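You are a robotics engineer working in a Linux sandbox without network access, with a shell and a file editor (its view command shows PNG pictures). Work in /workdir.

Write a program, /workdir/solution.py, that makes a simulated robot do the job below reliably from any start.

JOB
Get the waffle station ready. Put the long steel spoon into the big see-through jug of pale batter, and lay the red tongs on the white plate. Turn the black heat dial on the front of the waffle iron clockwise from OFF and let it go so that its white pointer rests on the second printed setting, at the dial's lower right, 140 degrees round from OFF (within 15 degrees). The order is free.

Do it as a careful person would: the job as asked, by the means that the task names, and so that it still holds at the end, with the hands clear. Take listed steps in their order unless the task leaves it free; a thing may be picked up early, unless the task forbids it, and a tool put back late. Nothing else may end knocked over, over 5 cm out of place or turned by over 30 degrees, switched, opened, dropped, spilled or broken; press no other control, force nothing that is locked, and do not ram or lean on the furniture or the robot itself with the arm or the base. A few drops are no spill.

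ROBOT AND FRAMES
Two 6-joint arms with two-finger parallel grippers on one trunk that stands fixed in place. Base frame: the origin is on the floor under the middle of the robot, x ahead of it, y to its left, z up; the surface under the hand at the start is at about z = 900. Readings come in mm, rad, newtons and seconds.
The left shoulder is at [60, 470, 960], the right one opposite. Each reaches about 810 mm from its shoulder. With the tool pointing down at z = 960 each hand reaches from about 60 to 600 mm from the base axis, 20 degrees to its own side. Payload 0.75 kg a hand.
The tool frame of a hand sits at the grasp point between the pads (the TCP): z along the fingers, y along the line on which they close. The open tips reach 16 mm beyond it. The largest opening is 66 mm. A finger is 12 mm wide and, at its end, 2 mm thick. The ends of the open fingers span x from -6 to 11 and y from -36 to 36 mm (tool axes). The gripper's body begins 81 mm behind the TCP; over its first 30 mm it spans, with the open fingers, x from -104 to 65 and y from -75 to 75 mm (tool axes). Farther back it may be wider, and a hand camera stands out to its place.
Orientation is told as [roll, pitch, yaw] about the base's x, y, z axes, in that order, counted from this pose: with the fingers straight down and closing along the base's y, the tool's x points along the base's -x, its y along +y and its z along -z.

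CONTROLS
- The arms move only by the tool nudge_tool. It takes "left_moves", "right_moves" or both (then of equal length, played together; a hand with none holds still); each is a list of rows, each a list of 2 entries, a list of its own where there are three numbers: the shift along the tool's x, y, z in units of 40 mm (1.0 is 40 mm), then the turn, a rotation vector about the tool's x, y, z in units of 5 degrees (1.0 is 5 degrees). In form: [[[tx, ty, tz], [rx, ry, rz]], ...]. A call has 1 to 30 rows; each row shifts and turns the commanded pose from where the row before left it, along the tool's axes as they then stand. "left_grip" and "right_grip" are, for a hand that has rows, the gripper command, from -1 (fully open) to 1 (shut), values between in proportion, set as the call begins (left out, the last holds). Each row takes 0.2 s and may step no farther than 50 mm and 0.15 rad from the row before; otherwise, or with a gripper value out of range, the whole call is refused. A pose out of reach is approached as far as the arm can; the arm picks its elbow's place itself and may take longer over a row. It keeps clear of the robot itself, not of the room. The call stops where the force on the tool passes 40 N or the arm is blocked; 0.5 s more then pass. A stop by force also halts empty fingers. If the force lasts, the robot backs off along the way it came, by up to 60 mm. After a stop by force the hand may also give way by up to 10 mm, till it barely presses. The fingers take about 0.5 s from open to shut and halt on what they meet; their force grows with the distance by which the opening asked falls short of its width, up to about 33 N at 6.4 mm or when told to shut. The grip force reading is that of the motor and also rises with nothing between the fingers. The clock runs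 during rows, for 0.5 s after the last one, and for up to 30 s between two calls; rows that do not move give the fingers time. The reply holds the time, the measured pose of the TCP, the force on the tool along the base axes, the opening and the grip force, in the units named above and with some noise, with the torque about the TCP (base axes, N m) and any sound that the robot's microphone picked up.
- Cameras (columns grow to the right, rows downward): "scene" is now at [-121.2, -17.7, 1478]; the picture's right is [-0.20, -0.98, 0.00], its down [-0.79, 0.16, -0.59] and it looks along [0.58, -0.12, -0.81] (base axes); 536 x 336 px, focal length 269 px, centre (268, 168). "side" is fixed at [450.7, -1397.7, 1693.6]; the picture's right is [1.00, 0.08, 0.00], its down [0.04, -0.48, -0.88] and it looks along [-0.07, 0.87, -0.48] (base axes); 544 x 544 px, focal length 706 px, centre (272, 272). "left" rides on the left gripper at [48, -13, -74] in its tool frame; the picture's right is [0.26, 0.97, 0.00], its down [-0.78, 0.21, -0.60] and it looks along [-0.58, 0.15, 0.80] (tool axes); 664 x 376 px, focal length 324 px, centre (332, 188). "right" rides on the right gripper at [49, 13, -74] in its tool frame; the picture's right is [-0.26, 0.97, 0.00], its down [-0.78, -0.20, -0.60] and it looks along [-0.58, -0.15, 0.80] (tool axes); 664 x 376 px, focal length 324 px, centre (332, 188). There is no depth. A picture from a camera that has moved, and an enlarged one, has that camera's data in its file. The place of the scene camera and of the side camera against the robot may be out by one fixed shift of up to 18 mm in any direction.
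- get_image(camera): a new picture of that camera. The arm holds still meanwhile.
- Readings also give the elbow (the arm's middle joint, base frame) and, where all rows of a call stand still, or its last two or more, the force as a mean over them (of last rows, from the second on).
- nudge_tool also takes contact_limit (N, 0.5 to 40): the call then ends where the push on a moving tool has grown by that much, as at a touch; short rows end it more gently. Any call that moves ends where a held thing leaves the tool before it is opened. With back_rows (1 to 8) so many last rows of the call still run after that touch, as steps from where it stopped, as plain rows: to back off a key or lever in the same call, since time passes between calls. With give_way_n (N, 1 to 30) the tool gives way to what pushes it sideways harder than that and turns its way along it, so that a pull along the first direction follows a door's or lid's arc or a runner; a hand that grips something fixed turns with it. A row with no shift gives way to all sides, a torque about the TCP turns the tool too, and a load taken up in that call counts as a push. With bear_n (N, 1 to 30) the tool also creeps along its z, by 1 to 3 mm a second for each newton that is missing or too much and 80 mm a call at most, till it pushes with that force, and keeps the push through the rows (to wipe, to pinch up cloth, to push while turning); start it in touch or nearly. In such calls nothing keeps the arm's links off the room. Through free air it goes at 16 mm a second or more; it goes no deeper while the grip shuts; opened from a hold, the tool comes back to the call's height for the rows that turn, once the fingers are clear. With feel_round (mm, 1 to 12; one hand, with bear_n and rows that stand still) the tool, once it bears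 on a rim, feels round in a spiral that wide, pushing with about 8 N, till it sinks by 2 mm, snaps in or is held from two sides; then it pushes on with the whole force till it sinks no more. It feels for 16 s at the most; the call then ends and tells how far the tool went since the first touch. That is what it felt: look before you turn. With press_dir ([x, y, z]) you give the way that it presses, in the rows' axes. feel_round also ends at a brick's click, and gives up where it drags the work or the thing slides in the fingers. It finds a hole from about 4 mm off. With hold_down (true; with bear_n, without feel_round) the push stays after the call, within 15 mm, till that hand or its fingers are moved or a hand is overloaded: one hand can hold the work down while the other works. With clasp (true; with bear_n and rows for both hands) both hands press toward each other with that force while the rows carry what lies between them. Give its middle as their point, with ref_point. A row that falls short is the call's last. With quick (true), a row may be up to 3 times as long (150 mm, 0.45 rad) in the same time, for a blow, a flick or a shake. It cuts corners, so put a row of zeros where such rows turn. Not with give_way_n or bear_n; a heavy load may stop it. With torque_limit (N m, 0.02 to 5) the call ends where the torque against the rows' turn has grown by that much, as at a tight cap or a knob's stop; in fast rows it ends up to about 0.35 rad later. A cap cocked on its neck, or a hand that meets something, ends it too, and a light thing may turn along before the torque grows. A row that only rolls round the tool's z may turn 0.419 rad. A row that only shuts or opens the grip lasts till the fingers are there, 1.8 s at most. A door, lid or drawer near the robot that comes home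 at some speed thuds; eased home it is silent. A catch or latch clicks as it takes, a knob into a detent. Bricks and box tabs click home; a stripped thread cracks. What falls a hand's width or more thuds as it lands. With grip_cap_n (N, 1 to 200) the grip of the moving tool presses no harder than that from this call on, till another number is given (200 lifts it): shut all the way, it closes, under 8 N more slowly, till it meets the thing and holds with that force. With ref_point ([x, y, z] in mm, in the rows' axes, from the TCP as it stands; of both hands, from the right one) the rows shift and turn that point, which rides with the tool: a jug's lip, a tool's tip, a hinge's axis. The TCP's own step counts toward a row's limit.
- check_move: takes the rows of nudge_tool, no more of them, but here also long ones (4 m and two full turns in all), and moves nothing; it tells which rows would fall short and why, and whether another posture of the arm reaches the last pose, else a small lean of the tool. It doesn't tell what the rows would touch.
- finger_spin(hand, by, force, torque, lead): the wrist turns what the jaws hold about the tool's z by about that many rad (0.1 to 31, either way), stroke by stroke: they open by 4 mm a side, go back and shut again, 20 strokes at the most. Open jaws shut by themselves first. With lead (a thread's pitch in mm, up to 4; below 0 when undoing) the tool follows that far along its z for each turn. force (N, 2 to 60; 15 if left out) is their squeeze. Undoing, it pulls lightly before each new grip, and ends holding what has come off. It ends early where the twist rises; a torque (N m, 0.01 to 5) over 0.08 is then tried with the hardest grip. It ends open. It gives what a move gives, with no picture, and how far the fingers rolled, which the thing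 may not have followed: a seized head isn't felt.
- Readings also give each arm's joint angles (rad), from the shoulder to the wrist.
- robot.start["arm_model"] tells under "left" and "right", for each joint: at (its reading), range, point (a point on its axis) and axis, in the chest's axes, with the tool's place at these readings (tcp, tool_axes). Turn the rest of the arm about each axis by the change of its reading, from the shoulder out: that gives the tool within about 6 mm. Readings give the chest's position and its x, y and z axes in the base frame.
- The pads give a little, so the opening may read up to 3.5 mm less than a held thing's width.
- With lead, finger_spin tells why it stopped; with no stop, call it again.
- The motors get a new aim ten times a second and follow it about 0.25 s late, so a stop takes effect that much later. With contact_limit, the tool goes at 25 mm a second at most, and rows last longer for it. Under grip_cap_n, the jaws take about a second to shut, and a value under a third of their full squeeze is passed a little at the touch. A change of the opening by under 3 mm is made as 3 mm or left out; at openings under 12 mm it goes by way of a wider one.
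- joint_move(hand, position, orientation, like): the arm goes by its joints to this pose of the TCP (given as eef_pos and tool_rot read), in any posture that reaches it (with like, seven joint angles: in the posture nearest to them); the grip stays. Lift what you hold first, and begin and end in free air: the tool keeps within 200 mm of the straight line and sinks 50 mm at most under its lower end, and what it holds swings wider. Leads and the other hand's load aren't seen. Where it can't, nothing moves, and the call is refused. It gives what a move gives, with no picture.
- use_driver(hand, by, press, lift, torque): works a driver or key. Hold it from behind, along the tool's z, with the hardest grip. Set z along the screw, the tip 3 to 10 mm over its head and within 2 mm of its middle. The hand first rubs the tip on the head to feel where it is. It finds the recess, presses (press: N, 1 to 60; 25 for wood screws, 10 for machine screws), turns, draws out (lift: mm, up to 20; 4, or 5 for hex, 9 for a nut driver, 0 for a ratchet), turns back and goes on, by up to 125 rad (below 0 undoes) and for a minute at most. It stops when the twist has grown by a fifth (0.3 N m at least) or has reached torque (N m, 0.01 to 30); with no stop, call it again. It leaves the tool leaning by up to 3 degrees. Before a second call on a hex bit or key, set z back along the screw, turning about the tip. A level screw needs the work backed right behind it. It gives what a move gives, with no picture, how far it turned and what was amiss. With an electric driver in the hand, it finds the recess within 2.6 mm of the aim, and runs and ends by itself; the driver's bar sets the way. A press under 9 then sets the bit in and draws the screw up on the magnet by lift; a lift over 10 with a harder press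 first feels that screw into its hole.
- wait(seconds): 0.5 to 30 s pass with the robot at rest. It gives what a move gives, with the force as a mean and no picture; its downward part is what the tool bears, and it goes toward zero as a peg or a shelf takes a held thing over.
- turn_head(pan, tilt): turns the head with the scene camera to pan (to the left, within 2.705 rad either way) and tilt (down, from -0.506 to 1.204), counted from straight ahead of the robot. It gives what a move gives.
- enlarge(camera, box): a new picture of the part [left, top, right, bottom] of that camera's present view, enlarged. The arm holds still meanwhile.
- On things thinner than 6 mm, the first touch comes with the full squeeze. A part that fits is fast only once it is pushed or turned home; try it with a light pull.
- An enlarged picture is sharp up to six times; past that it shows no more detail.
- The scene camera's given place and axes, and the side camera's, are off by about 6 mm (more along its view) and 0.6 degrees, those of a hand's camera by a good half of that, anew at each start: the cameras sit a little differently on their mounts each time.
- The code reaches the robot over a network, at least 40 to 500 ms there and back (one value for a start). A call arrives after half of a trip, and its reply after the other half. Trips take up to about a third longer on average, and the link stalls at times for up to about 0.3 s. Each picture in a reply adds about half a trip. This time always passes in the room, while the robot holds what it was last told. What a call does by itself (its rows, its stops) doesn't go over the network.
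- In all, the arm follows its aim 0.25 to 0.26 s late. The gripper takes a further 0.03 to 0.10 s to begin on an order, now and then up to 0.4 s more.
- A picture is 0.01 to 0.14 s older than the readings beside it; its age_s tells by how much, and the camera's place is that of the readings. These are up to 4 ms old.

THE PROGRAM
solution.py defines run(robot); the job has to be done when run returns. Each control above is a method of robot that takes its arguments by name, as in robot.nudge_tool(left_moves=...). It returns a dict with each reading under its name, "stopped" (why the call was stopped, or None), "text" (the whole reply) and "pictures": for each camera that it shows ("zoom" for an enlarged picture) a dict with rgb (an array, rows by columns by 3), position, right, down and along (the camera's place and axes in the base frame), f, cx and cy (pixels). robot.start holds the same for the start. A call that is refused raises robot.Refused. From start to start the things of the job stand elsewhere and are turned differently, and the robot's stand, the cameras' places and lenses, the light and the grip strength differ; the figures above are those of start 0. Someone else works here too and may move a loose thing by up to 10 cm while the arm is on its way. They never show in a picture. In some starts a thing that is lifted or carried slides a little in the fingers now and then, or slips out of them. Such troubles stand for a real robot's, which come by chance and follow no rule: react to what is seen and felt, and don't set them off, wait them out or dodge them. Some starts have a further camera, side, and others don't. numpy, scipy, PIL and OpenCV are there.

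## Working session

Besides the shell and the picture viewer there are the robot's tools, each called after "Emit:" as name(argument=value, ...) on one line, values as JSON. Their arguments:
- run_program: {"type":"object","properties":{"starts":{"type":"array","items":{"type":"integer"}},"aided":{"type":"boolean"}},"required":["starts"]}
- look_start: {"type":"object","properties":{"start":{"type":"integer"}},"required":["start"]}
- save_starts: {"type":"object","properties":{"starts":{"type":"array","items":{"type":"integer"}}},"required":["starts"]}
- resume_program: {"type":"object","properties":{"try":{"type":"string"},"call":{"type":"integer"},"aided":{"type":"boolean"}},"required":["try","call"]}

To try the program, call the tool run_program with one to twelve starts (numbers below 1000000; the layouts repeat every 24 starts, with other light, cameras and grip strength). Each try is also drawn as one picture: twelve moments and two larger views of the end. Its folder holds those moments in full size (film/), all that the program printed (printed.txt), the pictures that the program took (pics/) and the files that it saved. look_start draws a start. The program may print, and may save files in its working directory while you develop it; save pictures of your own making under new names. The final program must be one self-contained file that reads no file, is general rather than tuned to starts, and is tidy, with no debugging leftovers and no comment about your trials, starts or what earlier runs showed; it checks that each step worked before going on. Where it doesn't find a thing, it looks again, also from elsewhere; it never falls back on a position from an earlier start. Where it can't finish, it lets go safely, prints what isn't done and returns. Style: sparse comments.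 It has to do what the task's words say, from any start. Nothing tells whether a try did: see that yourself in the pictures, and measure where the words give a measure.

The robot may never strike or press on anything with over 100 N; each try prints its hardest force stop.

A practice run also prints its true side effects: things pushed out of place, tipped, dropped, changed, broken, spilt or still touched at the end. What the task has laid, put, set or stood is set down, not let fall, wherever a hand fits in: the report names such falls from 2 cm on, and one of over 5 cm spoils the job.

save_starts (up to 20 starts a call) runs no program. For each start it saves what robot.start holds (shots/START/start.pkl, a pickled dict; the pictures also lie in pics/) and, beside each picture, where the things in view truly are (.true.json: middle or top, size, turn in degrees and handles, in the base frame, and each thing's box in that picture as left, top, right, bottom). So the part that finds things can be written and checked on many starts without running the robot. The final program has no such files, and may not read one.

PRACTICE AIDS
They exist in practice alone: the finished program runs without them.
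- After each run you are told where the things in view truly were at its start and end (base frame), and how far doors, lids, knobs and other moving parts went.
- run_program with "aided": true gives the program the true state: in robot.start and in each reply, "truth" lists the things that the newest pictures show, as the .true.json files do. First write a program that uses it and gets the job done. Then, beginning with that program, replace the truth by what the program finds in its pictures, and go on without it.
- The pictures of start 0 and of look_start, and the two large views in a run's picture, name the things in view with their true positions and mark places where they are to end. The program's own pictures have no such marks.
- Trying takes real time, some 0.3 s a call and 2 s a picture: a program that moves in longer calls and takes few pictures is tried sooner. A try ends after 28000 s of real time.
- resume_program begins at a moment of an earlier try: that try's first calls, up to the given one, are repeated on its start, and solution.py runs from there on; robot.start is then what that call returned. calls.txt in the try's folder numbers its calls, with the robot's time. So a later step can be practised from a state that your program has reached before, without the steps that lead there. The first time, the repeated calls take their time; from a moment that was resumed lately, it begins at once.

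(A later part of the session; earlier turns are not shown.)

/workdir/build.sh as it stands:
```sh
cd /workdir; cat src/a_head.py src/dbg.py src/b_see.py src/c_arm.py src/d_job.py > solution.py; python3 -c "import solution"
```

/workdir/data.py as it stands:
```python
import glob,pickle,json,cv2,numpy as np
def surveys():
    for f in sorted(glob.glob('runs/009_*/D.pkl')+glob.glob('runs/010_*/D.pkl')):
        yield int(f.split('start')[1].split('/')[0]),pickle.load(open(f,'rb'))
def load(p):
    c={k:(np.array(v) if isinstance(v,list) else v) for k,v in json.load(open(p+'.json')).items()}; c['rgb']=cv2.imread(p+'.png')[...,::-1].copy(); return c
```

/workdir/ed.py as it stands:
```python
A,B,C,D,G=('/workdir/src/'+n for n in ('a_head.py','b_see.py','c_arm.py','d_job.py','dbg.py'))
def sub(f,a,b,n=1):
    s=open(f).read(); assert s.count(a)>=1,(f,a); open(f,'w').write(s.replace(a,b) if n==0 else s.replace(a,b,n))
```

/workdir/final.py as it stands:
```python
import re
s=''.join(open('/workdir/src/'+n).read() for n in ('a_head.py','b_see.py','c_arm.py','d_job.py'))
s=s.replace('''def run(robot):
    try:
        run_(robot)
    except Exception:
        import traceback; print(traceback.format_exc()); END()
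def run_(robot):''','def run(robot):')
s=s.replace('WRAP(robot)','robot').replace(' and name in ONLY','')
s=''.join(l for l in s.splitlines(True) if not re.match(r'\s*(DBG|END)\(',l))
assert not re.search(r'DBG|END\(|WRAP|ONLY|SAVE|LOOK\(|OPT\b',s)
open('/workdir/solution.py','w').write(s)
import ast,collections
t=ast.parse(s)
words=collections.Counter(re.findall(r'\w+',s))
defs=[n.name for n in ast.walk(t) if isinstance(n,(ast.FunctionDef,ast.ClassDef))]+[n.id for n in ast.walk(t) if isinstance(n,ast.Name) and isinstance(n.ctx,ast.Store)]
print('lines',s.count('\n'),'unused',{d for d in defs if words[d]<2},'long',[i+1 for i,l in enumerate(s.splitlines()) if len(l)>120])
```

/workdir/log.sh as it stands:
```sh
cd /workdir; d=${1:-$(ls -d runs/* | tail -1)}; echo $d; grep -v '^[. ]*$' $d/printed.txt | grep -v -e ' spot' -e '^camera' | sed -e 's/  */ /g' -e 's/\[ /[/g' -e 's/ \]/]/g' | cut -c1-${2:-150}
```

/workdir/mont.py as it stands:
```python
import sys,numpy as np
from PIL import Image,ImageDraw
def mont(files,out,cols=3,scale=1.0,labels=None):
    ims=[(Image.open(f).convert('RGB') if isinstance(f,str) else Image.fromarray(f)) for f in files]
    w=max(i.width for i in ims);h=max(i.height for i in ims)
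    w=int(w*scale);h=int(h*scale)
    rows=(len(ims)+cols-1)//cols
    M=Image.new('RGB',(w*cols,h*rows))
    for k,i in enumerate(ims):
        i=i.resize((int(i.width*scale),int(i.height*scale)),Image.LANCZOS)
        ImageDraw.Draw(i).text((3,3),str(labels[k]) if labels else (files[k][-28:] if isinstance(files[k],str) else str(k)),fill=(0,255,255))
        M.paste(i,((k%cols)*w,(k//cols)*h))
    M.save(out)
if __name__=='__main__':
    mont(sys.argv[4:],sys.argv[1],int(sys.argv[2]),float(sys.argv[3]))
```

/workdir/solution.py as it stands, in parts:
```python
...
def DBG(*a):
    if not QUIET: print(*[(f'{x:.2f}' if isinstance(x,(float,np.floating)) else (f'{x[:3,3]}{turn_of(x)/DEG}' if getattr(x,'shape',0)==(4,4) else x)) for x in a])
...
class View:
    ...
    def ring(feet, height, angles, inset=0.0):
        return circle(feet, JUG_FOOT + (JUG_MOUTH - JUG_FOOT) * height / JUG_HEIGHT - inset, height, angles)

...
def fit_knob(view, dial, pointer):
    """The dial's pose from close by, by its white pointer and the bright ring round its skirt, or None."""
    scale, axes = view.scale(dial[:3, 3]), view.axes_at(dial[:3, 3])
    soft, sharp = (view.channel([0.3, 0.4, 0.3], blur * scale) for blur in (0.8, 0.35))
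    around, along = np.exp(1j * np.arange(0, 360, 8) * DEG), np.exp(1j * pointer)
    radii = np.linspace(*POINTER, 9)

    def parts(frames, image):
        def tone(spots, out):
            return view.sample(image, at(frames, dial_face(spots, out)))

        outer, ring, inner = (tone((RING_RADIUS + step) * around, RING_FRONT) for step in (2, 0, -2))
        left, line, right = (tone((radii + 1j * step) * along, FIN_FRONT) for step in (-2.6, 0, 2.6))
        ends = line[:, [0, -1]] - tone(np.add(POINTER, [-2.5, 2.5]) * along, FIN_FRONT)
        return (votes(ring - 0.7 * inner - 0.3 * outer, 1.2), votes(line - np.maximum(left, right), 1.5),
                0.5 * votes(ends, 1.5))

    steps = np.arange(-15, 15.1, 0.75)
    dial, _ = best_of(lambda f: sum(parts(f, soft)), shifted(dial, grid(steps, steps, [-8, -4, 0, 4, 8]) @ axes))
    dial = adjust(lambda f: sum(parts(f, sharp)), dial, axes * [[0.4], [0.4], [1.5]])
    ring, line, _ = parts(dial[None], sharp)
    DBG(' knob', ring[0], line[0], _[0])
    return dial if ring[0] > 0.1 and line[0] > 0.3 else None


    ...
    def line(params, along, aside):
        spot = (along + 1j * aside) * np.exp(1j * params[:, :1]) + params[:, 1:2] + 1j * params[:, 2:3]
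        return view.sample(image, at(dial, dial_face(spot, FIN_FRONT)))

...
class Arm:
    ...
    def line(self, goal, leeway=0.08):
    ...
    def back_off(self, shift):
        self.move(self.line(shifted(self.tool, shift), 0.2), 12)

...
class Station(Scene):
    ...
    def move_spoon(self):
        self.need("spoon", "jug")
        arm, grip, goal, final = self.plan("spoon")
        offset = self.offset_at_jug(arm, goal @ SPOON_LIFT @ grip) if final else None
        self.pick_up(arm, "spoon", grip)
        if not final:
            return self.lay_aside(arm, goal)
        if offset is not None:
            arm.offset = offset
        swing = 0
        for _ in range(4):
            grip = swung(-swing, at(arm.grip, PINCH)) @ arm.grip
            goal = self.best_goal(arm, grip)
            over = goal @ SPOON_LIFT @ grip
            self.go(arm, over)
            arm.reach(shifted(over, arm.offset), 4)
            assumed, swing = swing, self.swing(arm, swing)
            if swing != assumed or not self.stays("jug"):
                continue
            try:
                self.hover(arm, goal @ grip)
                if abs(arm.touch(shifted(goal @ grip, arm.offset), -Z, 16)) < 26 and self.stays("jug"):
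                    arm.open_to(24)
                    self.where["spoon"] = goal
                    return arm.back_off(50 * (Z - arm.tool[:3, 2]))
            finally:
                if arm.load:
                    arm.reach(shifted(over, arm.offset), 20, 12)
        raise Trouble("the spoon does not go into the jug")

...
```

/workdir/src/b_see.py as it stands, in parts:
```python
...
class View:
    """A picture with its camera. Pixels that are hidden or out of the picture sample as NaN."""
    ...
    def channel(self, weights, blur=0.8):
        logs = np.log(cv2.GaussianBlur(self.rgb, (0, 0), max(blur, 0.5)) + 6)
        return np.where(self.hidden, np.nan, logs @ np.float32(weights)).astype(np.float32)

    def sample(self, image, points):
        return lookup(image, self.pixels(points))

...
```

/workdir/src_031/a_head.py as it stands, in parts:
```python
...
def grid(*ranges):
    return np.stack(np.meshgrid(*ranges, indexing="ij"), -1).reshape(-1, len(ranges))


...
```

View /tmp/a.png

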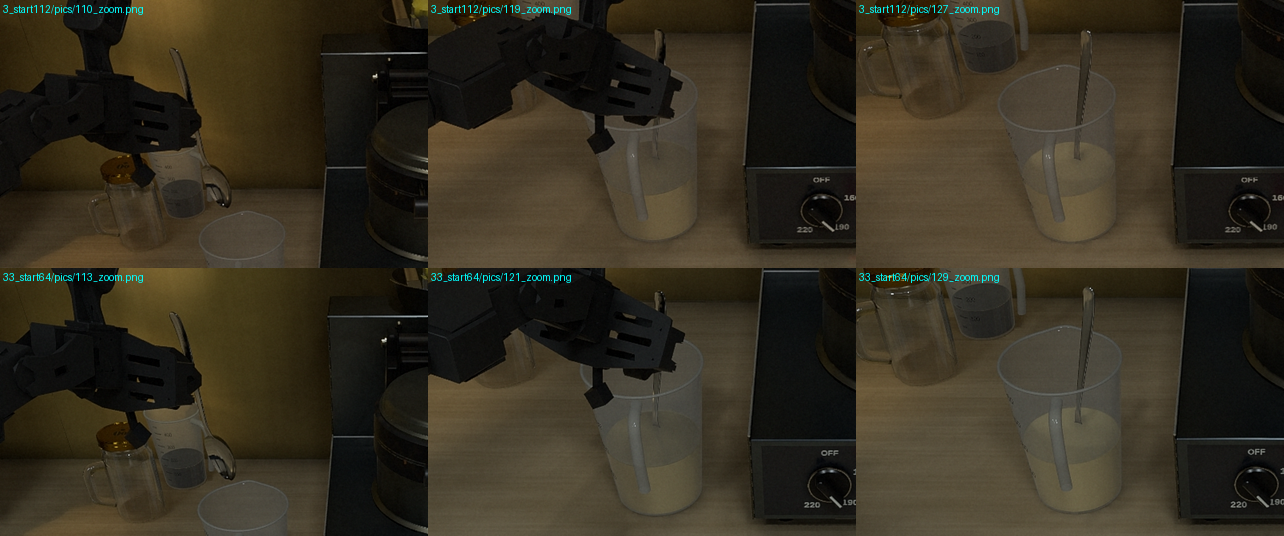

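```bash
cd /workdir && cat > e7.py <<'E'
from ed import *
sub(D,'''                    return arm.back_off(50 * (Z - arm.tool[:3, 2]))''','''                    arm.back_off(16 * Z)
                    return arm.back_off(42 * (Z - arm.tool[:3, 2]))''')
sub(B,'''    ring, line, _ = parts(dial[None], sharp)
    DBG(' knob', ring[0], line[0], _[0])
    return dial if ring[0] > 0.1 and line[0] > 0.3 else None''','''    ring_fit, line_fit, _ = parts(dial[None], sharp)
    DBG(' knob', ring_fit[0], line_fit[0], _[0])
    return dial if ring_fit[0] > 0.1 and line_fit[0] > 0.3 else None''')
E
python3 e7.py && python3 final.py && cp -r src src_034 && python3 -c "import solution" && tail -32 solution.py && grep -n '#' solution.py | cut -c1-170
```

```text
lines 1285 unused {'run'} long []

    def undone(self):
        done = {"tongs": self.tongs_laid and "tongs" in self.seen and self.on_plate(self.where["tongs"][:3, 3], 45),
                "dial": self.dial_set(), "spoon": self.spoon_in_jug}
        order = ["tongs", "dial", "spoon"]
        if {"plate", "tongs"} <= self.seen:
            if self.before_dial(self.where["plate"][:3, 3]) > self.before_dial(self.where["tongs"][:3, 3]):
                order = ["dial", "tongs", "spoon"]
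        return [name for name in order if not done[name]]


def run(robot):
    station = Station(robot)
    steps = {"tongs": station.move_tongs, "dial": station.turn_dial, "spoon": station.move_spoon}
    tries = Counter()
    for _ in range(len(steps) * TRIES + 4):
        try:
            station.clear()
            station.survey()
            todo = [name for name in station.undone() if tries[name] < TRIES]
            if not todo:
                break
            name = min(todo, key=lambda step: tries[step] // 3)
            tries[name] += 1
            steps[name]()
        except (Trouble, robot.Refused) as trouble:
            print("Trouble:", trouble)
            station.failures[station.way] += 1
    with suppress(Trouble, robot.Refused):
        station.let_go()
    for name in station.undone():
        print("Not done:", TASKS[name])
20:# The things, in their own frames.
21:SPOON_PROFILE = np.array([  # along, half width, height
29:PANEL_WORDS = [  # text, right of the dial, above it, width, height
38:# What the arms keep clear of: boxes (low, high) and a radius by which their sides are rounded out.
44:    "dial": [((0, -272, -64), (400, 50, 48), 0),  # the iron's body
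45:             ((50, -210, 0), (400, 15, 216), 0),  # its lid
46:             ((-25, -165, 111), (60, -35, 171), 0),  # the lid's handle
47:             ((55, 570, -64), (400, 900, 450), 0),  # the blender
48:             ((150, -900, -64), (400, 900, 900), 0)]}  # what stands along the wall
50:# The hand, in the tool frame.
60:# The arm. Its joints are: swing, lean, elbow, forearm roll, wrist bend, hand roll.
66:JOINT_PLAY = np.array([0.3, 2.45, 1.0, 0.2, 0.35, 0.2]) * DEG  # with the wrist 500 mm out
73:# ---------------------------------------------------------------- geometry
168:# ---------------------------------------------------------------- seeing
174:        self.doubt = doubt  # how far the camera's axes may be off
392:    rolls = [swung(roll * DEG, SPOON_HOLD, SPOON_SHAFT) for roll in (0, -90, 90)]  # it may turn flat to the pads
505:    patch[::2, ::2] += 0.05  # keeps blank areas from matching
518:    layout[11:20, 106:174], layout[30:34, 106:174] = 0.35, 0.3  # the maker's name and the line under it
520:    cv2.circle(layout, np.rint(40 + 8 * ray[1:] / ray[0]).astype(int).tolist(), 20, 1.0)  # the knob's shiny edge
613:# The finder, the least quality that counts from afar and from a hand, the height at rest, the middle, the size.
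623:# ---------------------------------------------------------------- moving
819:# ---------------------------------------------------------------- the job
828:# How a thing is fitted from close by, the least quality there, how it is fitted in the hand, how far it may swing,
829:# the height for the last look, the opening to come down with, the squeeze, and the widest hold that counts.
841:# Ways to hold each thing: the pose, what speaks against it, and whether the thing can go to its goal so.
863:SPOON_LEANS = np.array([23, 17, 11, 4])  # less lean gives more reach, but less room at the rim
995:    # ---- planning
1011:            value -= 0.1 * np.abs(goals[:, :3, 0] @ self.cameras["scene"].ray(goals[0, :3, 3]))  # best seen side-on
1068:    # ---- handling
1146:                arm.offset *= 0.6  # from this far, the hand's tilt weighs too much
1230:            arm.back_off(-5 * arm.tool[:3, 2])  # else the fingertips drag the dial as they open
```

Emit:
run_program(starts=[1200,1201,1202,1203,1204,1205,1206,1207,1208,1209,1210,1211])

```text
start 1200: the program ran to its end; ended at 278 s after 133 calls; force stops 0; side effects: none; picture: runs/034_start1200/film.png
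truly, at the start (base frame, mm): spoon middle [264.0, 119.0, 909.0], turned -73.0 degrees; batter jug middle [548.0, 168.0, 973.0], turned -60.0 degrees; tongs middle [415.0, -139.0, 915.0], turned -65.0 degrees; side plate middle [435.0, -506.0, 910.0], turned -44.0 degrees; waffle heat dial middle [532.0, -19.0, 964.0], turned to 0.0 degrees (shut 0.0, open 210.0)
truly, at the end (base frame, mm): spoon middle [564.0, 172.0, 993.0], turned 151.0 degrees; batter jug middle [549.0, 167.0, 973.0], turned -60.0 degrees; tongs middle [451.0, -524.0, 932.0], turned -134.0 degrees; side plate middle [435.0, -506.0, 910.0], turned -44.0 degrees; waffle heat dial middle [532.0, -19.0, 964.0], turned to 137.9 degrees (shut 0.0, open 210.0); blender speed dial middle [650.0, 671.0, 1066.0], turned to 0.0 degrees (shut 0.0, open 120.0)
truly, parts that move: waffle heat dial turns from 0 (shut) to 210 (open) degrees: 0 at the start, 0 to 137.9 on the way, 137.9 at the end; blender speed dial turns from 0 (shut) to 120 (open) degrees: 0 at the start, 0 to 0 on the way, 0 at the end; top counter unit drawer slides from 0 (shut) to 475 (open) mm: 0 at the start, 0 to 0 on the way, 0 at the end; waffle iron lid turns from 0 (shut) to 86 (open) degrees: -0 at the start, -0 to -0 on the way, -0 at the end; second counter unit drawer slides from 0 (shut) to 475 (open) mm: 0 at the start, 0 to 0 on the way, 0 at the end

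start 1201: the program ran to its end; ended at 159 s after 107 calls; force stops 0; side effects: none; picture: runs/034_start1201/film.png
truly, at the start (base frame, mm): spoon middle [390.0, 195.0, 909.0], turned 66.0 degrees; batter jug middle [592.0, 273.0, 973.0], turned 17.0 degrees; tongs middle [300.0, -151.0, 915.0], turned -123.0 degrees; side plate middle [361.0, -463.0, 910.0], turned -11.0 degrees; waffle heat dial middle [532.0, 31.0, 964.0], turned to 0.0 degrees (shut 0.0, open 210.0); blender speed dial middle [650.0, 721.0, 1066.0], turned to 0.0 degrees (shut 0.0, open 120.0)
truly, at the end (base frame, mm): spoon middle [590.0, 254.0, 990.0], turned 151.0 degrees; batter jug middle [592.0, 272.0, 973.0], turned 17.0 degrees; tongs middle [364.0, -475.0, 932.0], turned -131.0 degrees; side plate middle [361.0, -463.0, 910.0], turned -11.0 degrees; waffle heat dial middle [532.0, 31.0, 964.0], turned to 139.7 degrees (shut 0.0, open 210.0)
truly, parts that move: waffle heat dial turns from 0 (shut) to 210 (open) degrees: 0 at the start, 0 to 140.5 on the way, 139.7 at the end; blender speed dial turns from 0 (shut) to 120 (open) degrees: 0 at the start, 0 to 0 on the way, 0 at the end; top counter unit drawer slides from 0 (shut) to 475 (open) mm: 0 at the start, 0 to 0 on the way, 0 at the end; second counter unit drawer slides from 0 (shut) to 475 (open) mm: 0 at the start, 0 to 0 on the way, 0 at the end; waffle iron lid turns from 0 (shut) to 86 (open) degrees: -0 at the start, -0 to -0 on the way, -0 at the end

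start 1202: the program ran to its end; ended at 454 s after 409 calls; force stops 0; side effects: tongs on the floor; dessert spoon on the floor; tongs was dropped, not set down; dessert spoon was dropped, not set down; tongs was let fall 87 cm into its place; picture: runs/034_start1202/film.png
truly, at the start (base frame, mm): spoon middle [500.0, 376.0, 909.0], turned 83.0 degrees; batter jug middle [630.0, 392.0, 973.0], turned -162.0 degrees; tongs middle [457.0, 38.0, 915.0], turned -69.0 degrees; side plate middle [369.0, -269.0, 910.0], turned 57.0 degrees; waffle heat dial middle [582.0, 81.0, 964.0], turned to 0.0 degrees (shut 0.0, open 210.0)
truly, at the end (base frame, mm): spoon middle [319.0, 559.0, 9.0], turned 111.0 degrees; batter jug middle [630.0, 392.0, 973.0], turned -162.0 degrees; tongs middle [239.0, 60.0, 15.0], turned 95.0 degrees; side plate middle [369.0, -269.0, 910.0], turned 57.0 degrees; waffle heat dial middle [582.0, 81.0, 964.0], turned to 136.2 degrees (shut 0.0, open 210.0)
truly, parts that move: waffle heat dial turns from 0 (shut) to 210 (open) degrees: 0 at the start, 0 to 139.4 on the way, 136.2 at the end; top counter unit drawer slides from 0 (shut) to 475 (open) mm: 0 at the start, 0 to 0 on the way, -0 at the end; waffle iron lid turns from 0 (shut) to 86 (open) degrees: -0 at the start, -0 to -0 on the way, -0 at the end; second counter unit drawer slides from 0 (shut) to 475 (open) mm: 0 at the start, 0 to 0 on the way, 0 at the end; blender speed dial turns from 0 (shut) to 120 (open) degrees: 0 at the start, 0 to 0 on the way, 0 at the end
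Trouble: the tongs cannot be seen under the hand
Trouble: the fingers found no proper hold
Trouble: the spoon slipped out of the fingers
Trouble: the hand's camera does not find the spoon
Trouble: the hand's camera does not find the spoon
Trouble: the fingers found no proper hold
Trouble: the tongs cannot be seen
Trouble: the tongs cannot be seen
Trouble: the fingers found no proper hold
Trouble: the fingers found no proper hold
Trouble: the spoon cannot be seen under the hand
Not done: tongs on the plate
Not done: spoon in the jug

start 1203: the program ran to its end; ended at 265 s after 162 calls; force stops 0; side effects: none; picture: runs/034_start1203/film.png
truly, at the start (base frame, mm): spoon middle [346.0, 366.0, 909.0], turned 101.0 degrees; batter jug middle [550.0, 303.0, 973.0], turned 93.0 degrees; tongs middle [380.0, -11.0, 915.0], turned -63.0 degrees; side plate middle [337.0, -298.0, 910.0], turned 87.0 degrees; waffle heat dial middle [532.0, 31.0, 964.0], turned to 0.0 degrees (shut 0.0, open 210.0)
truly, at the end (base frame, mm): spoon middle [568.0, 279.0, 990.0], turned 162.0 degrees; batter jug middle [551.0, 303.0, 973.0], turned 93.0 degrees; tongs middle [340.0, -306.0, 932.0], turned -140.0 degrees; side plate middle [337.0, -298.0, 910.0], turned 87.0 degrees; waffle heat dial middle [532.0, 31.0, 964.0], turned to 139.8 degrees (shut 0.0, open 210.0)
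truly, parts that move: waffle heat dial turns from 0 (shut) to 210 (open) degrees: 0 at the start, 0 to 139.8 on the way, 139.8 at the end; top counter unit drawer slides from 0 (shut) to 475 (open) mm: 0 at the start, 0 to 0 on the way, 0 at the end; waffle iron lid turns from 0 (shut) to 86 (open) degrees: -0 at the start, -0 to -0 on the way, -0 at the end; second counter unit drawer slides from 0 (shut) to 475 (open) mm: 0 at the start, 0 to 0 on the way, 0 at the end; blender speed dial turns from 0 (shut) to 120 (open) degrees: 0 at the start, 0 to 0 on the way, 0 at the end; right counter cupboard door turns from 0 (shut) to 108 (open) degrees: 0 at the start, 0 to 0 on the way, 0 at the end

start 1204: the program ran to its end; ended at 218 s after 137 calls; force stops 0; side effects: none; picture: runs/034_start1204/film.png
truly, at the start (base frame, mm): spoon middle [292.0, 230.0, 909.0], turned -26.0 degrees; batter jug middle [533.0, 183.0, 973.0], turned 178.0 degrees; tongs middle [355.0, -84.0, 915.0], turned -43.0 degrees; side plate middle [385.0, -463.0, 910.0], turned 122.0 degrees; waffle heat dial middle [532.0, -19.0, 964.0], turned to 0.0 degrees (shut 0.0, open 210.0)
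truly, at the end (base frame, mm): spoon middle [570.0, 171.0, 992.0], turned 159.0 degrees; batter jug middle [534.0, 182.0, 973.0], turned 178.0 degrees; tongs middle [397.0, -462.0, 932.0], turned -133.0 degrees; side plate middle [385.0, -463.0, 910.0], turned 122.0 degrees; waffle heat dial middle [532.0, -19.0, 964.0], turned to 136.6 degrees (shut 0.0, open 210.0); blender speed dial middle [650.0, 671.0, 1066.0], turned to 0.0 degrees (shut 0.0, open 120.0)
truly, parts that move: waffle heat dial turns from 0 (shut) to 210 (open) degrees: 0 at the start, 0 to 139.1 on the way, 136.6 at the end; blender speed dial turns from 0 (shut) to 120 (open) degrees: 0 at the start, 0 to 0 on the way, 0 at the end; top counter unit drawer slides from 0 (shut) to 475 (open) mm: 0 at the start, 0 to 0 on the way, 0 at the end; waffle iron lid turns from 0 (shut) to 86 (open) degrees: -0 at the start, -0 to -0 on the way, -0 at the end; second counter unit drawer slides from 0 (shut) to 475 (open) mm: 0 at the start, 0 to 0 on the way, 0 at the end; right counter cupboard door turns from 0 (shut) to 108 (open) degrees: 0 at the start, 0 to 0 on the way, 0 at the end
Trouble: the tongs cannot be seen under the hand

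start 1205: the program ran to its end; ended at 245 s after 146 calls; force stops 0; side effects: none; picture: runs/034_start1205/film.png
truly, at the start (base frame, mm): spoon middle [333.0, 164.0, 909.0], turned -179.0 degrees; batter jug middle [517.0, 303.0, 973.0], turned -163.0 degrees; tongs middle [339.0, -90.0, 915.0], turned -61.0 degrees; side plate middle [445.0, -447.0, 910.0], turned -4.0 degrees; waffle heat dial middle [532.0, 31.0, 964.0], turned to 0.0 degrees (shut 0.0, open 210.0); blender speed dial middle [650.0, 721.0, 1066.0], turned to 0.0 degrees (shut 0.0, open 120.0)
truly, at the end (base frame, mm): spoon middle [552.0, 299.0, 992.0], turned 131.0 degrees; batter jug middle [518.0, 303.0, 973.0], turned -163.0 degrees; tongs middle [460.0, -456.0, 932.0], turned -128.0 degrees; side plate middle [445.0, -447.0, 910.0], turned -4.0 degrees; waffle heat dial middle [532.0, 31.0, 964.0], turned to 134.0 degrees (shut 0.0, open 210.0)
truly, parts that move: waffle heat dial turns from 0 (shut) to 210 (open) degrees: 0 at the start, 0 to 139.8 on the way, 134 at the end; blender speed dial turns from 0 (shut) to 120 (open) degrees: 0 at the start, 0 to 0 on the way, 0 at the end; top counter unit drawer slides from 0 (shut) to 475 (open) mm: 0 at the start, 0 to 0 on the way, 0 at the end; waffle iron lid turns from 0 (shut) to 86 (open) degrees: -0 at the start, -0 to -0 on the way, -0 at the end; second counter unit drawer slides from 0 (shut) to 475 (open) mm: 0 at the start, 0 to 0 on the way, 0 at the end
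Trouble: the tongs cannot be seen under the hand

start 1206: the program ran to its end; ended at 330 s after 189 calls; force stops 0; side effects: none; picture: runs/034_start1206/film.png
truly, at the start (base frame, mm): spoon middle [353.0, 300.0, 909.0], turned 173.0 degrees; batter jug middle [581.0, 199.0, 973.0], turned -157.0 degrees; tongs middle [318.0, -43.0, 912.0], turned -21.0 degrees; side plate middle [363.0, -298.0, 910.0], turned -24.0 degrees; waffle heat dial middle [532.0, -19.0, 964.0], turned to 0.0 degrees (shut 0.0, open 210.0); blender speed dial middle [650.0, 671.0, 1066.0], turned to 0.0 degrees (shut 0.0, open 120.0)
truly, at the end (base frame, mm): spoon middle [621.0, 189.0, 994.0], turned 138.0 degrees; batter jug middle [582.0, 198.0, 973.0], turned -157.0 degrees; tongs middle [358.0, -279.0, 932.0], turned 28.0 degrees; side plate middle [363.0, -298.0, 910.0], turned -24.0 degrees; waffle heat dial middle [532.0, -19.0, 964.0], turned to 138.5 degrees (shut 0.0, open 210.0); blender speed dial middle [650.0, 671.0, 1066.0], turned to 0.0 degrees (shut 0.0, open 120.0)
truly, parts that move: waffle heat dial turns from 0 (shut) to 210 (open) degrees: 0 at the start, 0 to 140.1 on the way, 138.5 at the end; blender speed dial turns from 0 (shut) to 120 (open) degrees: 0 at the start, 0 to 0 on the way, 0 at the end; top counter unit drawer slides from 0 (shut) to 475 (open) mm: 0 at the start, 0 to 0 on the way, 0 at the end; second counter unit drawer slides from 0 (shut) to 475 (open) mm: 0 at the start, 0 to 0 on the way, 0 at the end; waffle iron lid turns from 0 (shut) to 86 (open) degrees: -0 at the start, -0 to -0 on the way, -0 at the end; pulse key slides from 0 (shut) to 2 (open) mm: -0 at the start, -0 to -0 on the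 way, -0 at the end; right counter cupboard door turns from 0 (shut) to 108 (open) degrees: 0 at the start, 0 to 0 on the way, 0 at the end
Trouble: the spoon cannot be seen under the hand
Trouble: the goal of the spoon is out of reach with this hold

start 1207: the program ran to its end; ended at 213 s after 114 calls; force stops 0; side effects: none; picture: runs/034_start1207/film.png
truly, at the start (base frame, mm): spoon middle [305.0, 378.0, 909.0], turned 71.0 degrees; batter jug middle [583.0, 437.0, 973.0], turned -43.0 degrees; tongs middle [386.0, 177.0, 915.0], turned -12.0 degrees; side plate middle [384.0, -67.0, 910.0], turned -157.0 degrees; waffle heat dial middle [532.0, 31.0, 964.0], turned to 0.0 degrees (shut 0.0, open 210.0)
truly, at the end (base frame, mm): spoon middle [585.0, 430.0, 990.0], turned 161.0 degrees; batter jug middle [581.0, 432.0, 973.0], turned -43.0 degrees; tongs middle [410.0, -81.0, 931.0], turned -64.0 degrees; side plate middle [384.0, -67.0, 910.0], turned -158.0 degrees; waffle heat dial middle [532.0, 31.0, 964.0], turned to 140.5 degrees (shut 0.0, open 210.0)
truly, parts that move: waffle heat dial turns from 0 (shut) to 210 (open) degrees: 0 at the start, 0 to 140.5 on the way, 140.5 at the end; top counter unit drawer slides from 0 (shut) to 475 (open) mm: 0 at the start, 0 to 0 on the way, 0 at the end; waffle iron lid turns from 0 (shut) to 86 (open) degrees: -0 at the start, -0 to -0 on the way, -0 at the end; second counter unit drawer slides from 0 (shut) to 475 (open) mm: 0 at the start, 0 to 0 on the way, 0 at the end; blender speed dial turns from 0 (shut) to 120 (open) degrees: 0 at the start, 0 to 0 on the way, 0 at the end; pulse key slides from 0 (shut) to 2 (open) mm: -0 at the start, -0 to -0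 on the way, -0 at the end; frothing disc turns from 0 (shut) to 360 (open) degrees: 0 at the start, 0 to 0 on the way, 0 at the end; blender hood turns from 0 (shut) to 98 (open) degrees: -0 at the start, -0 to -0 on the way, -0 at the end
Trouble: the tongs cannot be seen under the hand

start 1208: the program ran to its end; ended at 212 s after 130 calls; force stops 0; side effects: none; picture: runs/034_start1208/film.png
truly, at the start (base frame, mm): spoon middle [326.0, 217.0, 909.0], turned 89.0 degrees; batter jug middle [593.0, 244.0, 973.0], turned -175.0 degrees; tongs middle [363.0, -196.0, 915.0], turned -124.0 degrees; side plate middle [362.0, -484.0, 910.0], turned -22.0 degrees; waffle heat dial middle [582.0, -19.0, 964.0], turned to 0.0 degrees (shut 0.0, open 210.0)
truly, at the end (base frame, mm): spoon middle [629.0, 237.0, 991.0], turned 161.0 degrees; batter jug middle [593.0, 243.0, 973.0], turned -175.0 degrees; tongs middle [375.0, -498.0, 932.0], turned -133.0 degrees; side plate middle [362.0, -484.0, 910.0], turned -22.0 degrees; waffle heat dial middle [582.0, -19.0, 964.0], turned to 138.9 degrees (shut 0.0, open 210.0)
truly, parts that move: waffle heat dial turns from 0 (shut) to 210 (open) degrees: 0 at the start, 0 to 138.9 on the way, 138.9 at the end; top counter unit drawer slides from 0 (shut) to 475 (open) mm: 0 at the start, 0 to 0 on the way, 0 at the end; second counter unit drawer slides from 0 (shut) to 475 (open) mm: 0 at the start, 0 to 0 on the way, 0 at the end; waffle iron lid turns from 0 (shut) to 86 (open) degrees: -0 at the start, -0 to -0 on the way, -0 at the end; blender speed dial turns from 0 (shut) to 120 (open) degrees: 0 at the start, 0 to 0 on the way, 0 at the end

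start 1209: the program ran to its end; ended at 218 s after 119 calls; force stops 0; side effects: none; picture: runs/034_start1209/film.png
truly, at the start (base frame, mm): spoon middle [296.0, 382.0, 909.0], turned 71.0 degrees; batter jug middle [526.0, 519.0, 973.0], turned 95.0 degrees; tongs middle [362.0, 78.0, 915.0], turned 114.0 degrees; side plate middle [326.0, -302.0, 910.0], turned 61.0 degrees; waffle heat dial middle [532.0, 81.0, 964.0], turned to 0.0 degrees (shut 0.0, open 210.0)
truly, at the end (base frame, mm): spoon middle [554.0, 500.0, 993.0], turned -179.0 degrees; batter jug middle [528.0, 519.0, 973.0], turned 95.0 degrees; tongs middle [309.0, -296.0, 932.0], turned 60.0 degrees; side plate middle [326.0, -302.0, 910.0], turned 62.0 degrees; waffle heat dial middle [532.0, 81.0, 964.0], turned to 141.3 degrees (shut 0.0, open 210.0)
truly, parts that move: waffle heat dial turns from 0 (shut) to 210 (open) degrees: 0 at the start, 0 to 141.3 on the way, 141.3 at the end; top counter unit drawer slides from 0 (shut) to 475 (open) mm: 0 at the start, 0 to 0 on the way, 0 at the end; waffle iron lid turns from 0 (shut) to 86 (open) degrees: -0 at the start, -0 to -0 on the way, -0 at the end; second counter unit drawer slides from 0 (shut) to 475 (open) mm: 0 at the start, 0 to 0 on the way, 0 at the end; blender speed dial turns from 0 (shut) to 120 (open) degrees: 0 at the start, 0 to 0 on the way, 0 at the end; frothing disc turns from 0 (shut) to 360 (open) degrees: 0 at the start, 0 to 0 on the way, 0 at the end; blender hood turns from 0 (shut) to 98 (open) degrees: -0 at the start, -0 to -0 on the way, -0 at the end; right counter cupboard door turns from 0 (shut) to 108 (open) degrees: 0 at the start, 0 to 0 on the way, 0 at the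 end
Trouble: the tongs cannot be seen under the hand

start 1210: the program ran to its end; ended at 183 s after 116 calls; force stops 0; side effects: none; picture: runs/034_start1210/film.png
truly, at the start (base frame, mm): spoon middle [288.0, 410.0, 909.0], turned -167.0 degrees; batter jug middle [578.0, 279.0, 973.0], turned 162.0 degrees; tongs middle [335.0, -34.0, 915.0], turned 172.0 degrees; side plate middle [333.0, -311.0, 910.0], turned -179.0 degrees; waffle heat dial middle [532.0, 31.0, 964.0], turned to 0.0 degrees (shut 0.0, open 210.0); blender speed dial middle [650.0, 721.0, 1066.0], turned to 0.0 degrees (shut 0.0, open 120.0)
truly, at the end (base frame, mm): spoon middle [607.0, 248.0, 992.0], turned 120.0 degrees; batter jug middle [579.0, 274.0, 973.0], turned 161.0 degrees; tongs middle [311.0, -300.0, 932.0], turned 59.0 degrees; side plate middle [333.0, -311.0, 910.0], turned -179.0 degrees; waffle heat dial middle [532.0, 31.0, 964.0], turned to 139.3 degrees (shut 0.0, open 210.0)
truly, parts that move: waffle heat dial turns from 0 (shut) to 210 (open) degrees: 0 at the start, 0 to 140.8 on the way, 139.3 at the end; blender speed dial turns from 0 (shut) to 120 (open) degrees: 0 at the start, 0 to 0 on the way, 0 at the end; top counter unit drawer slides from 0 (shut) to 475 (open) mm: 0 at the start, 0 to 0 on the way, 0 at the end; second counter unit drawer slides from 0 (shut) to 475 (open) mm: 0 at the start, 0 to 0 on the way, 0 at the end; waffle iron lid turns from 0 (shut) to 86 (open) degrees: -0 at the start, -0 to -0 on the way, -0 at the end; right counter cupboard door turns from 0 (shut) to 108 (open) degrees: 0 at the start, 0 to 0 on the way, 0 at the end
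Trouble: the tongs cannot be seen under the hand

start 1211: the program ran to its end; ended at 342 s after 178 calls; force stops 1, the hardest at 40 N; side effects: none; picture: runs/034_start1211/film.png
truly, at the start (base frame, mm): spoon middle [309.0, 410.0, 909.0], turned -44.0 degrees; batter jug middle [495.0, 332.0, 973.0], turned 162.0 degrees; tongs middle [317.0, 155.0, 915.0], turned 76.0 degrees; side plate middle [386.0, -200.0, 910.0], turned 30.0 degrees; waffle heat dial middle [532.0, 81.0, 964.0], turned to 0.0 degrees (shut 0.0, open 210.0)
truly, at the end (base frame, mm): spoon middle [531.0, 318.0, 992.0], turned 166.0 degrees; batter jug middle [495.0, 332.0, 973.0], turned 162.0 degrees; tongs middle [395.0, -221.0, 931.0], turned 147.0 degrees; side plate middle [386.0, -200.0, 910.0], turned 30.0 degrees; waffle heat dial middle [532.0, 81.0, 964.0], turned to 138.4 degrees (shut 0.0, open 210.0)
truly, parts that move: waffle heat dial turns from 0 (shut) to 210 (open) degrees: 0 at the start, 0 to 139.4 on the way, 138.4 at the end; top counter unit drawer slides from 0 (shut) to 475 (open) mm: 0 at the start, 0 to 0 on the way, 0 at the end; waffle iron lid turns from 0 (shut) to 86 (open) degrees: -0 at the start, -0 to -0 on the way, -0 at the end; second counter unit drawer slides from 0 (shut) to 475 (open) mm: 0 at the start, 0 to 0 on the way, 0 at the end; right counter cupboard door turns from 0 (shut) to 108 (open) degrees: 0 at the start, 0 to 0 on the way, 0 at the end; blender speed dial turns from 0 (shut) to 120 (open) degrees: 0 at the start, 0 to 0 on the way, 0 at the end
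Trouble: the tongs cannot be seen under the hand
```

View /workdir/runs/034_start1202/film.png

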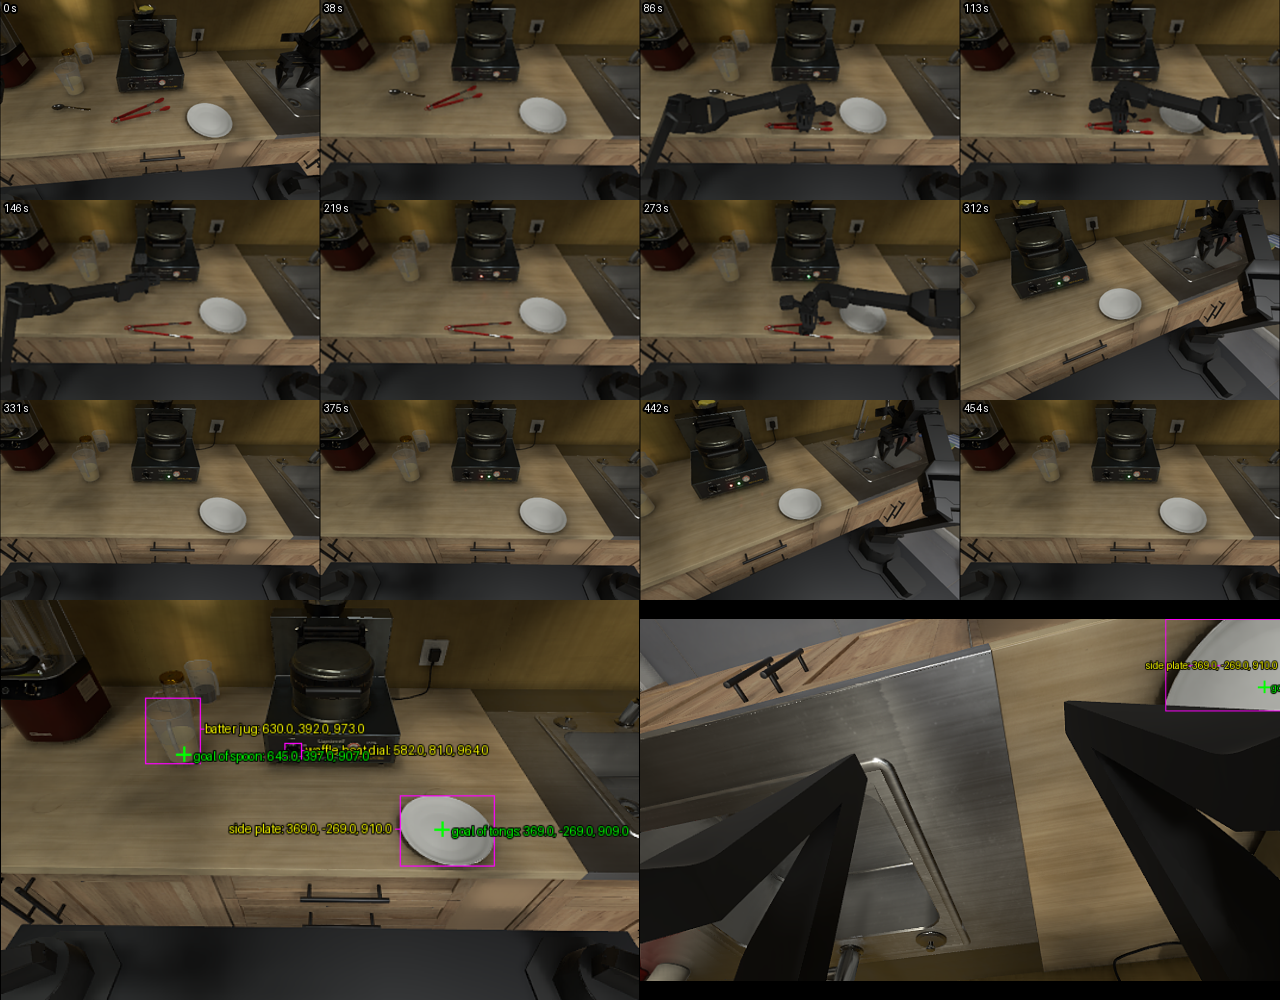

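```bash
cd /workdir && cp solution.py final_034.py && ls runs/034_start1202/pics | grep -E "(left|right).png" | tr '\n' ' '; bash build.sh
```

```text
000_left.png 000_right.png 018_left.png 020_left.png 032_left.png 034_left.png 067_right.png 069_right.png 089_left.png 092_left.png 096_left.png 098_left.png 117_left.png 122_left.png 124_left.png 153_left.png 162_left.png 171_right.png 173_right.png 291_left.png 293_left.png 342_left.png 344_left.png 394_left.png 396_left.png 
```

```bash
cd /workdir && d=runs/034_start1202/pics; python3 mont.py /tmp/a.png 3 0.65 $d/000_right.png $d/067_right.png $d/069_right.png $d/171_right.png $d/173_right.png $d/293_left.png
```

```text
(no output)
```

View /tmp/a.png

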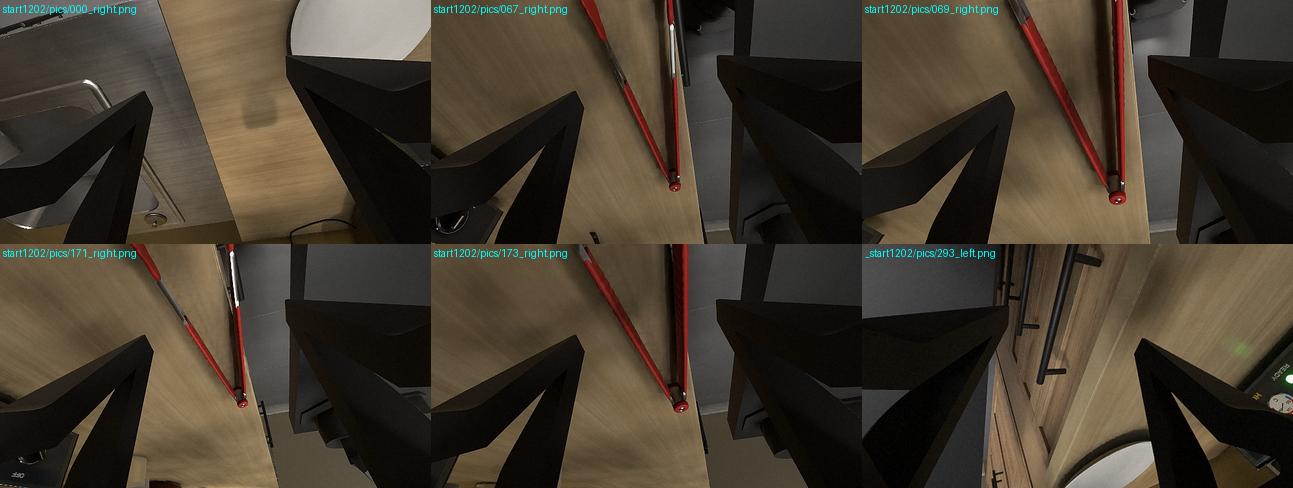

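Emit:
run_program(starts=[1202], aided=true)

```text
start 1202: the program ran to its end; ended at 233 s after 133 calls; force stops 0; side effects: none; picture: runs/035_start1202/film.png
truly, at the start (base frame, mm): spoon middle [500.0, 376.0, 909.0], turned 83.0 degrees; batter jug middle [630.0, 392.0, 973.0], turned -162.0 degrees; tongs middle [457.0, 38.0, 915.0], turned -69.0 degrees; side plate middle [369.0, -269.0, 910.0], turned 57.0 degrees; waffle heat dial middle [582.0, 81.0, 964.0], turned to 0.0 degrees (shut 0.0, open 210.0)
truly, at the end (base frame, mm): spoon middle [675.0, 386.0, 996.0], turned -161.0 degrees; batter jug middle [630.0, 392.0, 973.0], turned -162.0 degrees; tongs middle [376.0, -282.0, 932.0], turned -119.0 degrees; side plate middle [369.0, -269.0, 910.0], turned 57.0 degrees; waffle heat dial middle [582.0, 81.0, 964.0], turned to 139.4 degrees (shut 0.0, open 210.0)
truly, parts that move: waffle heat dial turns from 0 (shut) to 210 (open) degrees: 0 at the start, 0 to 139.8 on the way, 139.4 at the end; top counter unit drawer slides from 0 (shut) to 475 (open) mm: 0 at the start, 0 to 0 on the way, 0 at the end; waffle iron lid turns from 0 (shut) to 86 (open) degrees: -0 at the start, -0 to -0 on the way, -0 at the end; second counter unit drawer slides from 0 (shut) to 475 (open) mm: 0 at the start, 0 to 0 on the way, 0 at the end; third counter unit drawer slides from 0 (shut) to 475 (open) mm: 0 at the start, 0 to 0 on the way, 0 at the end; blender speed dial turns from 0 (shut) to 120 (open) degrees: 0 at the start, 0 to 0 on the way, 0 at the end; blender hood turns from 0 (shut) to 98 (open) degrees: -0 at the start, -0 to -0 on the way, -0 at the end; frothing disc turns from 0 (shut) to 360 (open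) degrees: 0 at the start, 0 to 0 on the way, 0 at the end
                                                                                                                                                                                                                                                                                                                                                                                                                                                                                                                                                                                                                                                                                                                                                                                                                                                                                                                                                                                                                                                                                                                                                                                                                                                                                                                                                                                                                                                                                                                                                                                                                                                                                                                                                                                                                                                                                                                                                                                                                                                                                                                                                                                                                                                                                                                                                                                                                                     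                                                                                                                                                             .
```

```bash
cd /workdir && sed -n 55,70p runs/034_start1202/calls.txt | tr '\n' ';'; echo; sed -n 100,126p runs/034_start1202/calls.txt | tr '\n' ';'; echo; bash log.sh runs/035_start1202 | grep -E "plan|sight|travel|near|touch" | cut -c1-140; cat > t34.py <<'E'
from dv import *
from data import surveys
import json
o=[]
for i in range(24):
    d=f'shots/{i}'
    s=pickle.load(open(d+'/start.pkl','rb')); v=View(s['pictures']['scene'])
    tr={t['name']:t for t in json.load(open(glob.glob(d+'/pics/*scene.true.json')[0]))}
    if 'waffle heat dial' not in tr: continue
    dx=tr['waffle heat dial']['centre'][0]
    xs=np.arange(120,360,1.);P=grid(xs,np.arange(-200,300,10),[900]).reshape(len(xs),-1,3)
    pr=np.nanmedian(v.sample(v.channel([.4,.4,.2]),P),1); g=pr[4:]-pr[:-4]
    o.append((i,round(dx),xs[2+np.nanargmax(np.abs(g))]))
    if i in(0,2,8,21):
        P=grid(np.arange(400,100,-1.),np.arange(300,-300,-1.),[900]).reshape(300,600,3)
        im=np.stack([np.nan_to_num(v.sample(np.ascontiguousarray(v.rgb[...,c]),P)) for c in range(3)],-1)*1.5
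        for x in (200,250,300): im[400-x,::4]=[0,255,0]
        cv2.imwrite(f'/tmp/e{i}.png',np.uint8(np.clip(im,0,255))[...,::-1])
print(o)
E
python3 t34.py 2>&1 | tail -3; python3 mont.py /tmp/a.png 2 1 /tmp/e0.png /tmp/e2.png /tmp/e8.png /tmp/e21.png
```

```text
55 106.2 s get_image;56 108.9 s nudge_tool;57 109.0 s get_image;58 110.1 s nudge_tool;59 111.5 s nudge_tool;60 112.9 s nudge_tool;61 114.3 s nudge_tool;62 115.7 s nudge_tool;63 118.3 s nudge_tool;64 120.9 s nudge_tool;65 124.5 s nudge_tool;66 129.7 s nudge_tool;67 129.8 s enlarge;68 130.2 s enlarge;69 130.4 s enlarge;70 130.7 s enlarge;
100 191.9 s nudge_tool;101 192.0 s get_image;102 194.7 s nudge_tool;103 194.8 s get_image;104 197.9 s nudge_tool;105 198.9 s nudge_tool;106 200.3 s nudge_tool;107 201.8 s nudge_tool;108 203.2 s nudge_tool;109 204.6 s nudge_tool;110 206.0 s nudge_tool;111 208.6 s nudge_tool;112 211.4 s nudge_tool;113 218.7 s nudge_tool;114 221.7 s nudge_tool;115 223.1 s nudge_tool;116 223.2 s enlarge;117 223.6 s enlarge;118 223.8 s enlarge;119 224.1 s enlarge;120 224.8 s enlarge;121 225.6 s enlarge;122 226.7 s enlarge;123 227.8 s enlarge;124 229.0 s enlarge;125 230.1 s enlarge;126 231.3 s enlarge;
 travel left 242.60 [[240.0, 560.0, 1170.0]]
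 travel right 242.26 [[240.0, -560.0, 1170.0]]
 plan tongs right 19 -0.06 -0.06 [361.8 -279.8 914.][-0. -0. -120.]
 plan tongs left 12 0.83 0.83 [300. 0. 900.][-0. -0. -90.]
 travel left 62.11 [[413.0, 95.0, 1010.0]]
 sight tongs 0.97 [439.9 28.7 909.3][0. 0. -68.9] [0.1 5.2 9.3]
 near [439.9 31.2 909.3][0. 0. -68.6] 0.97 0.60
 touch [1. -0.8 2.4]
 travel left 54.09 [[304.0, -7.0, 1030.0]]
 touch [-1.5 -0.4 4.5]
 travel left 48.75 [[265.0, 332.0, 1170.0], [240.0, 560.0, 1170.0]]
 plan tongs right 1 0.95 1.00 [361.7 -279.9 914.][-0. -0. -120.]
 travel right 84.00 [[226.0, -196.0, 1110.0], [301.0, -72.0, 1030.0]]
 sight tongs 0.95 [311.1 0.5 901.7][-0. -0. -90.8] [10.3 0. 1.7]
 near [309.6 6. 901.7][-0. -0. -90.8] 1.00 0.67
 touch [1.2 0.4 -1.1]
 travel right 70.00 [[325.0, -203.0, 1044.0], [336.0, -342.0, 1044.0]]
 sight plate 0.74 [368.8 -274.5 896.5][0. 0. 0.] [8. 5.9 -3.5]
 touch [-1.6 1.2 2.7]
 travel right 50.84 [[240.0, -560.0, 1170.0]]
 travel left 71.28 [[392.0, 211.0, 1114.0], [492.0, 72.0, 1011.0]]
 sight dial 0.64 [589.6 85.4 956.2][-1.6 1. 0.7] [0.9 12.8 -7.8]
 travel left 61.63 [[511.0, 85.0, 995.0]]
 travel left 54.11 [[418.0, 210.0, 1149.0], [240.0, 560.0, 1170.0]]
 plan spoon left 1 0.82 0.94 [679.5 388.5 992.7][-102.2 8.9 138.]
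 travel left 80.38 [[631.0, 397.0, 1169.0]]
 sight jug 0.78 [644.5 398. 907.][0. 0. 0.] [-6.6 4.5 7.]
 travel left 25.05 [[496.0, 373.0, 1143.0], [496.0, 373.0, 1054.0]]
 sight spoon 0.92 [495.8 369.8 900.][0. 0. 83.8] [-5.4 -2.8 0.]
 near [501.3 375.8 900.][0. 0. 80.2] 0.89 0.65
 touch [3.3 1.4 -2.9]
 travel left 27.63 [[366.0, 417.0, 1201.0], [554.0, 408.0, 1279.0], [626.0, 401.0, 1209.0]]
 touch [4.6 -0.3 3.]
 travel left 29.11 [[403.0, 494.0, 1170.0], [240.0, 560.0, 1170.0]]
    tr={t['name']:t for t in json.load(open(glob.glob(d+'/pics/*scene.true.json')[0]))}
        ~^^^^^^^^
TypeError: string indices must be integers, not 'str'Traceback (most recent call last):
  File "/workdir/mont.py", line 15, in <module>
    mont(sys.argv[4:],sys.argv[1],int(sys.argv[2]),float(sys.argv[3]))
    ~~~~^^^^^^^^^^^^^^^^^^^^^^^^^^^^^^^^^^^^^^^^^^^^^^^^^^^^^^^^^^^^^^
  File "/workdir/mont.py", line 4, in mont
    ims=[(Image.open(f).convert('RGB') if isinstance(f,str) else Image.fromarray(f)) for f in files]
          ~~~~~~~~~~^^^
    fp = builtins.open(filename, "rb")
FileNotFoundError: [Errno 2] No such file or directory: '/tmp/e0.png'
```

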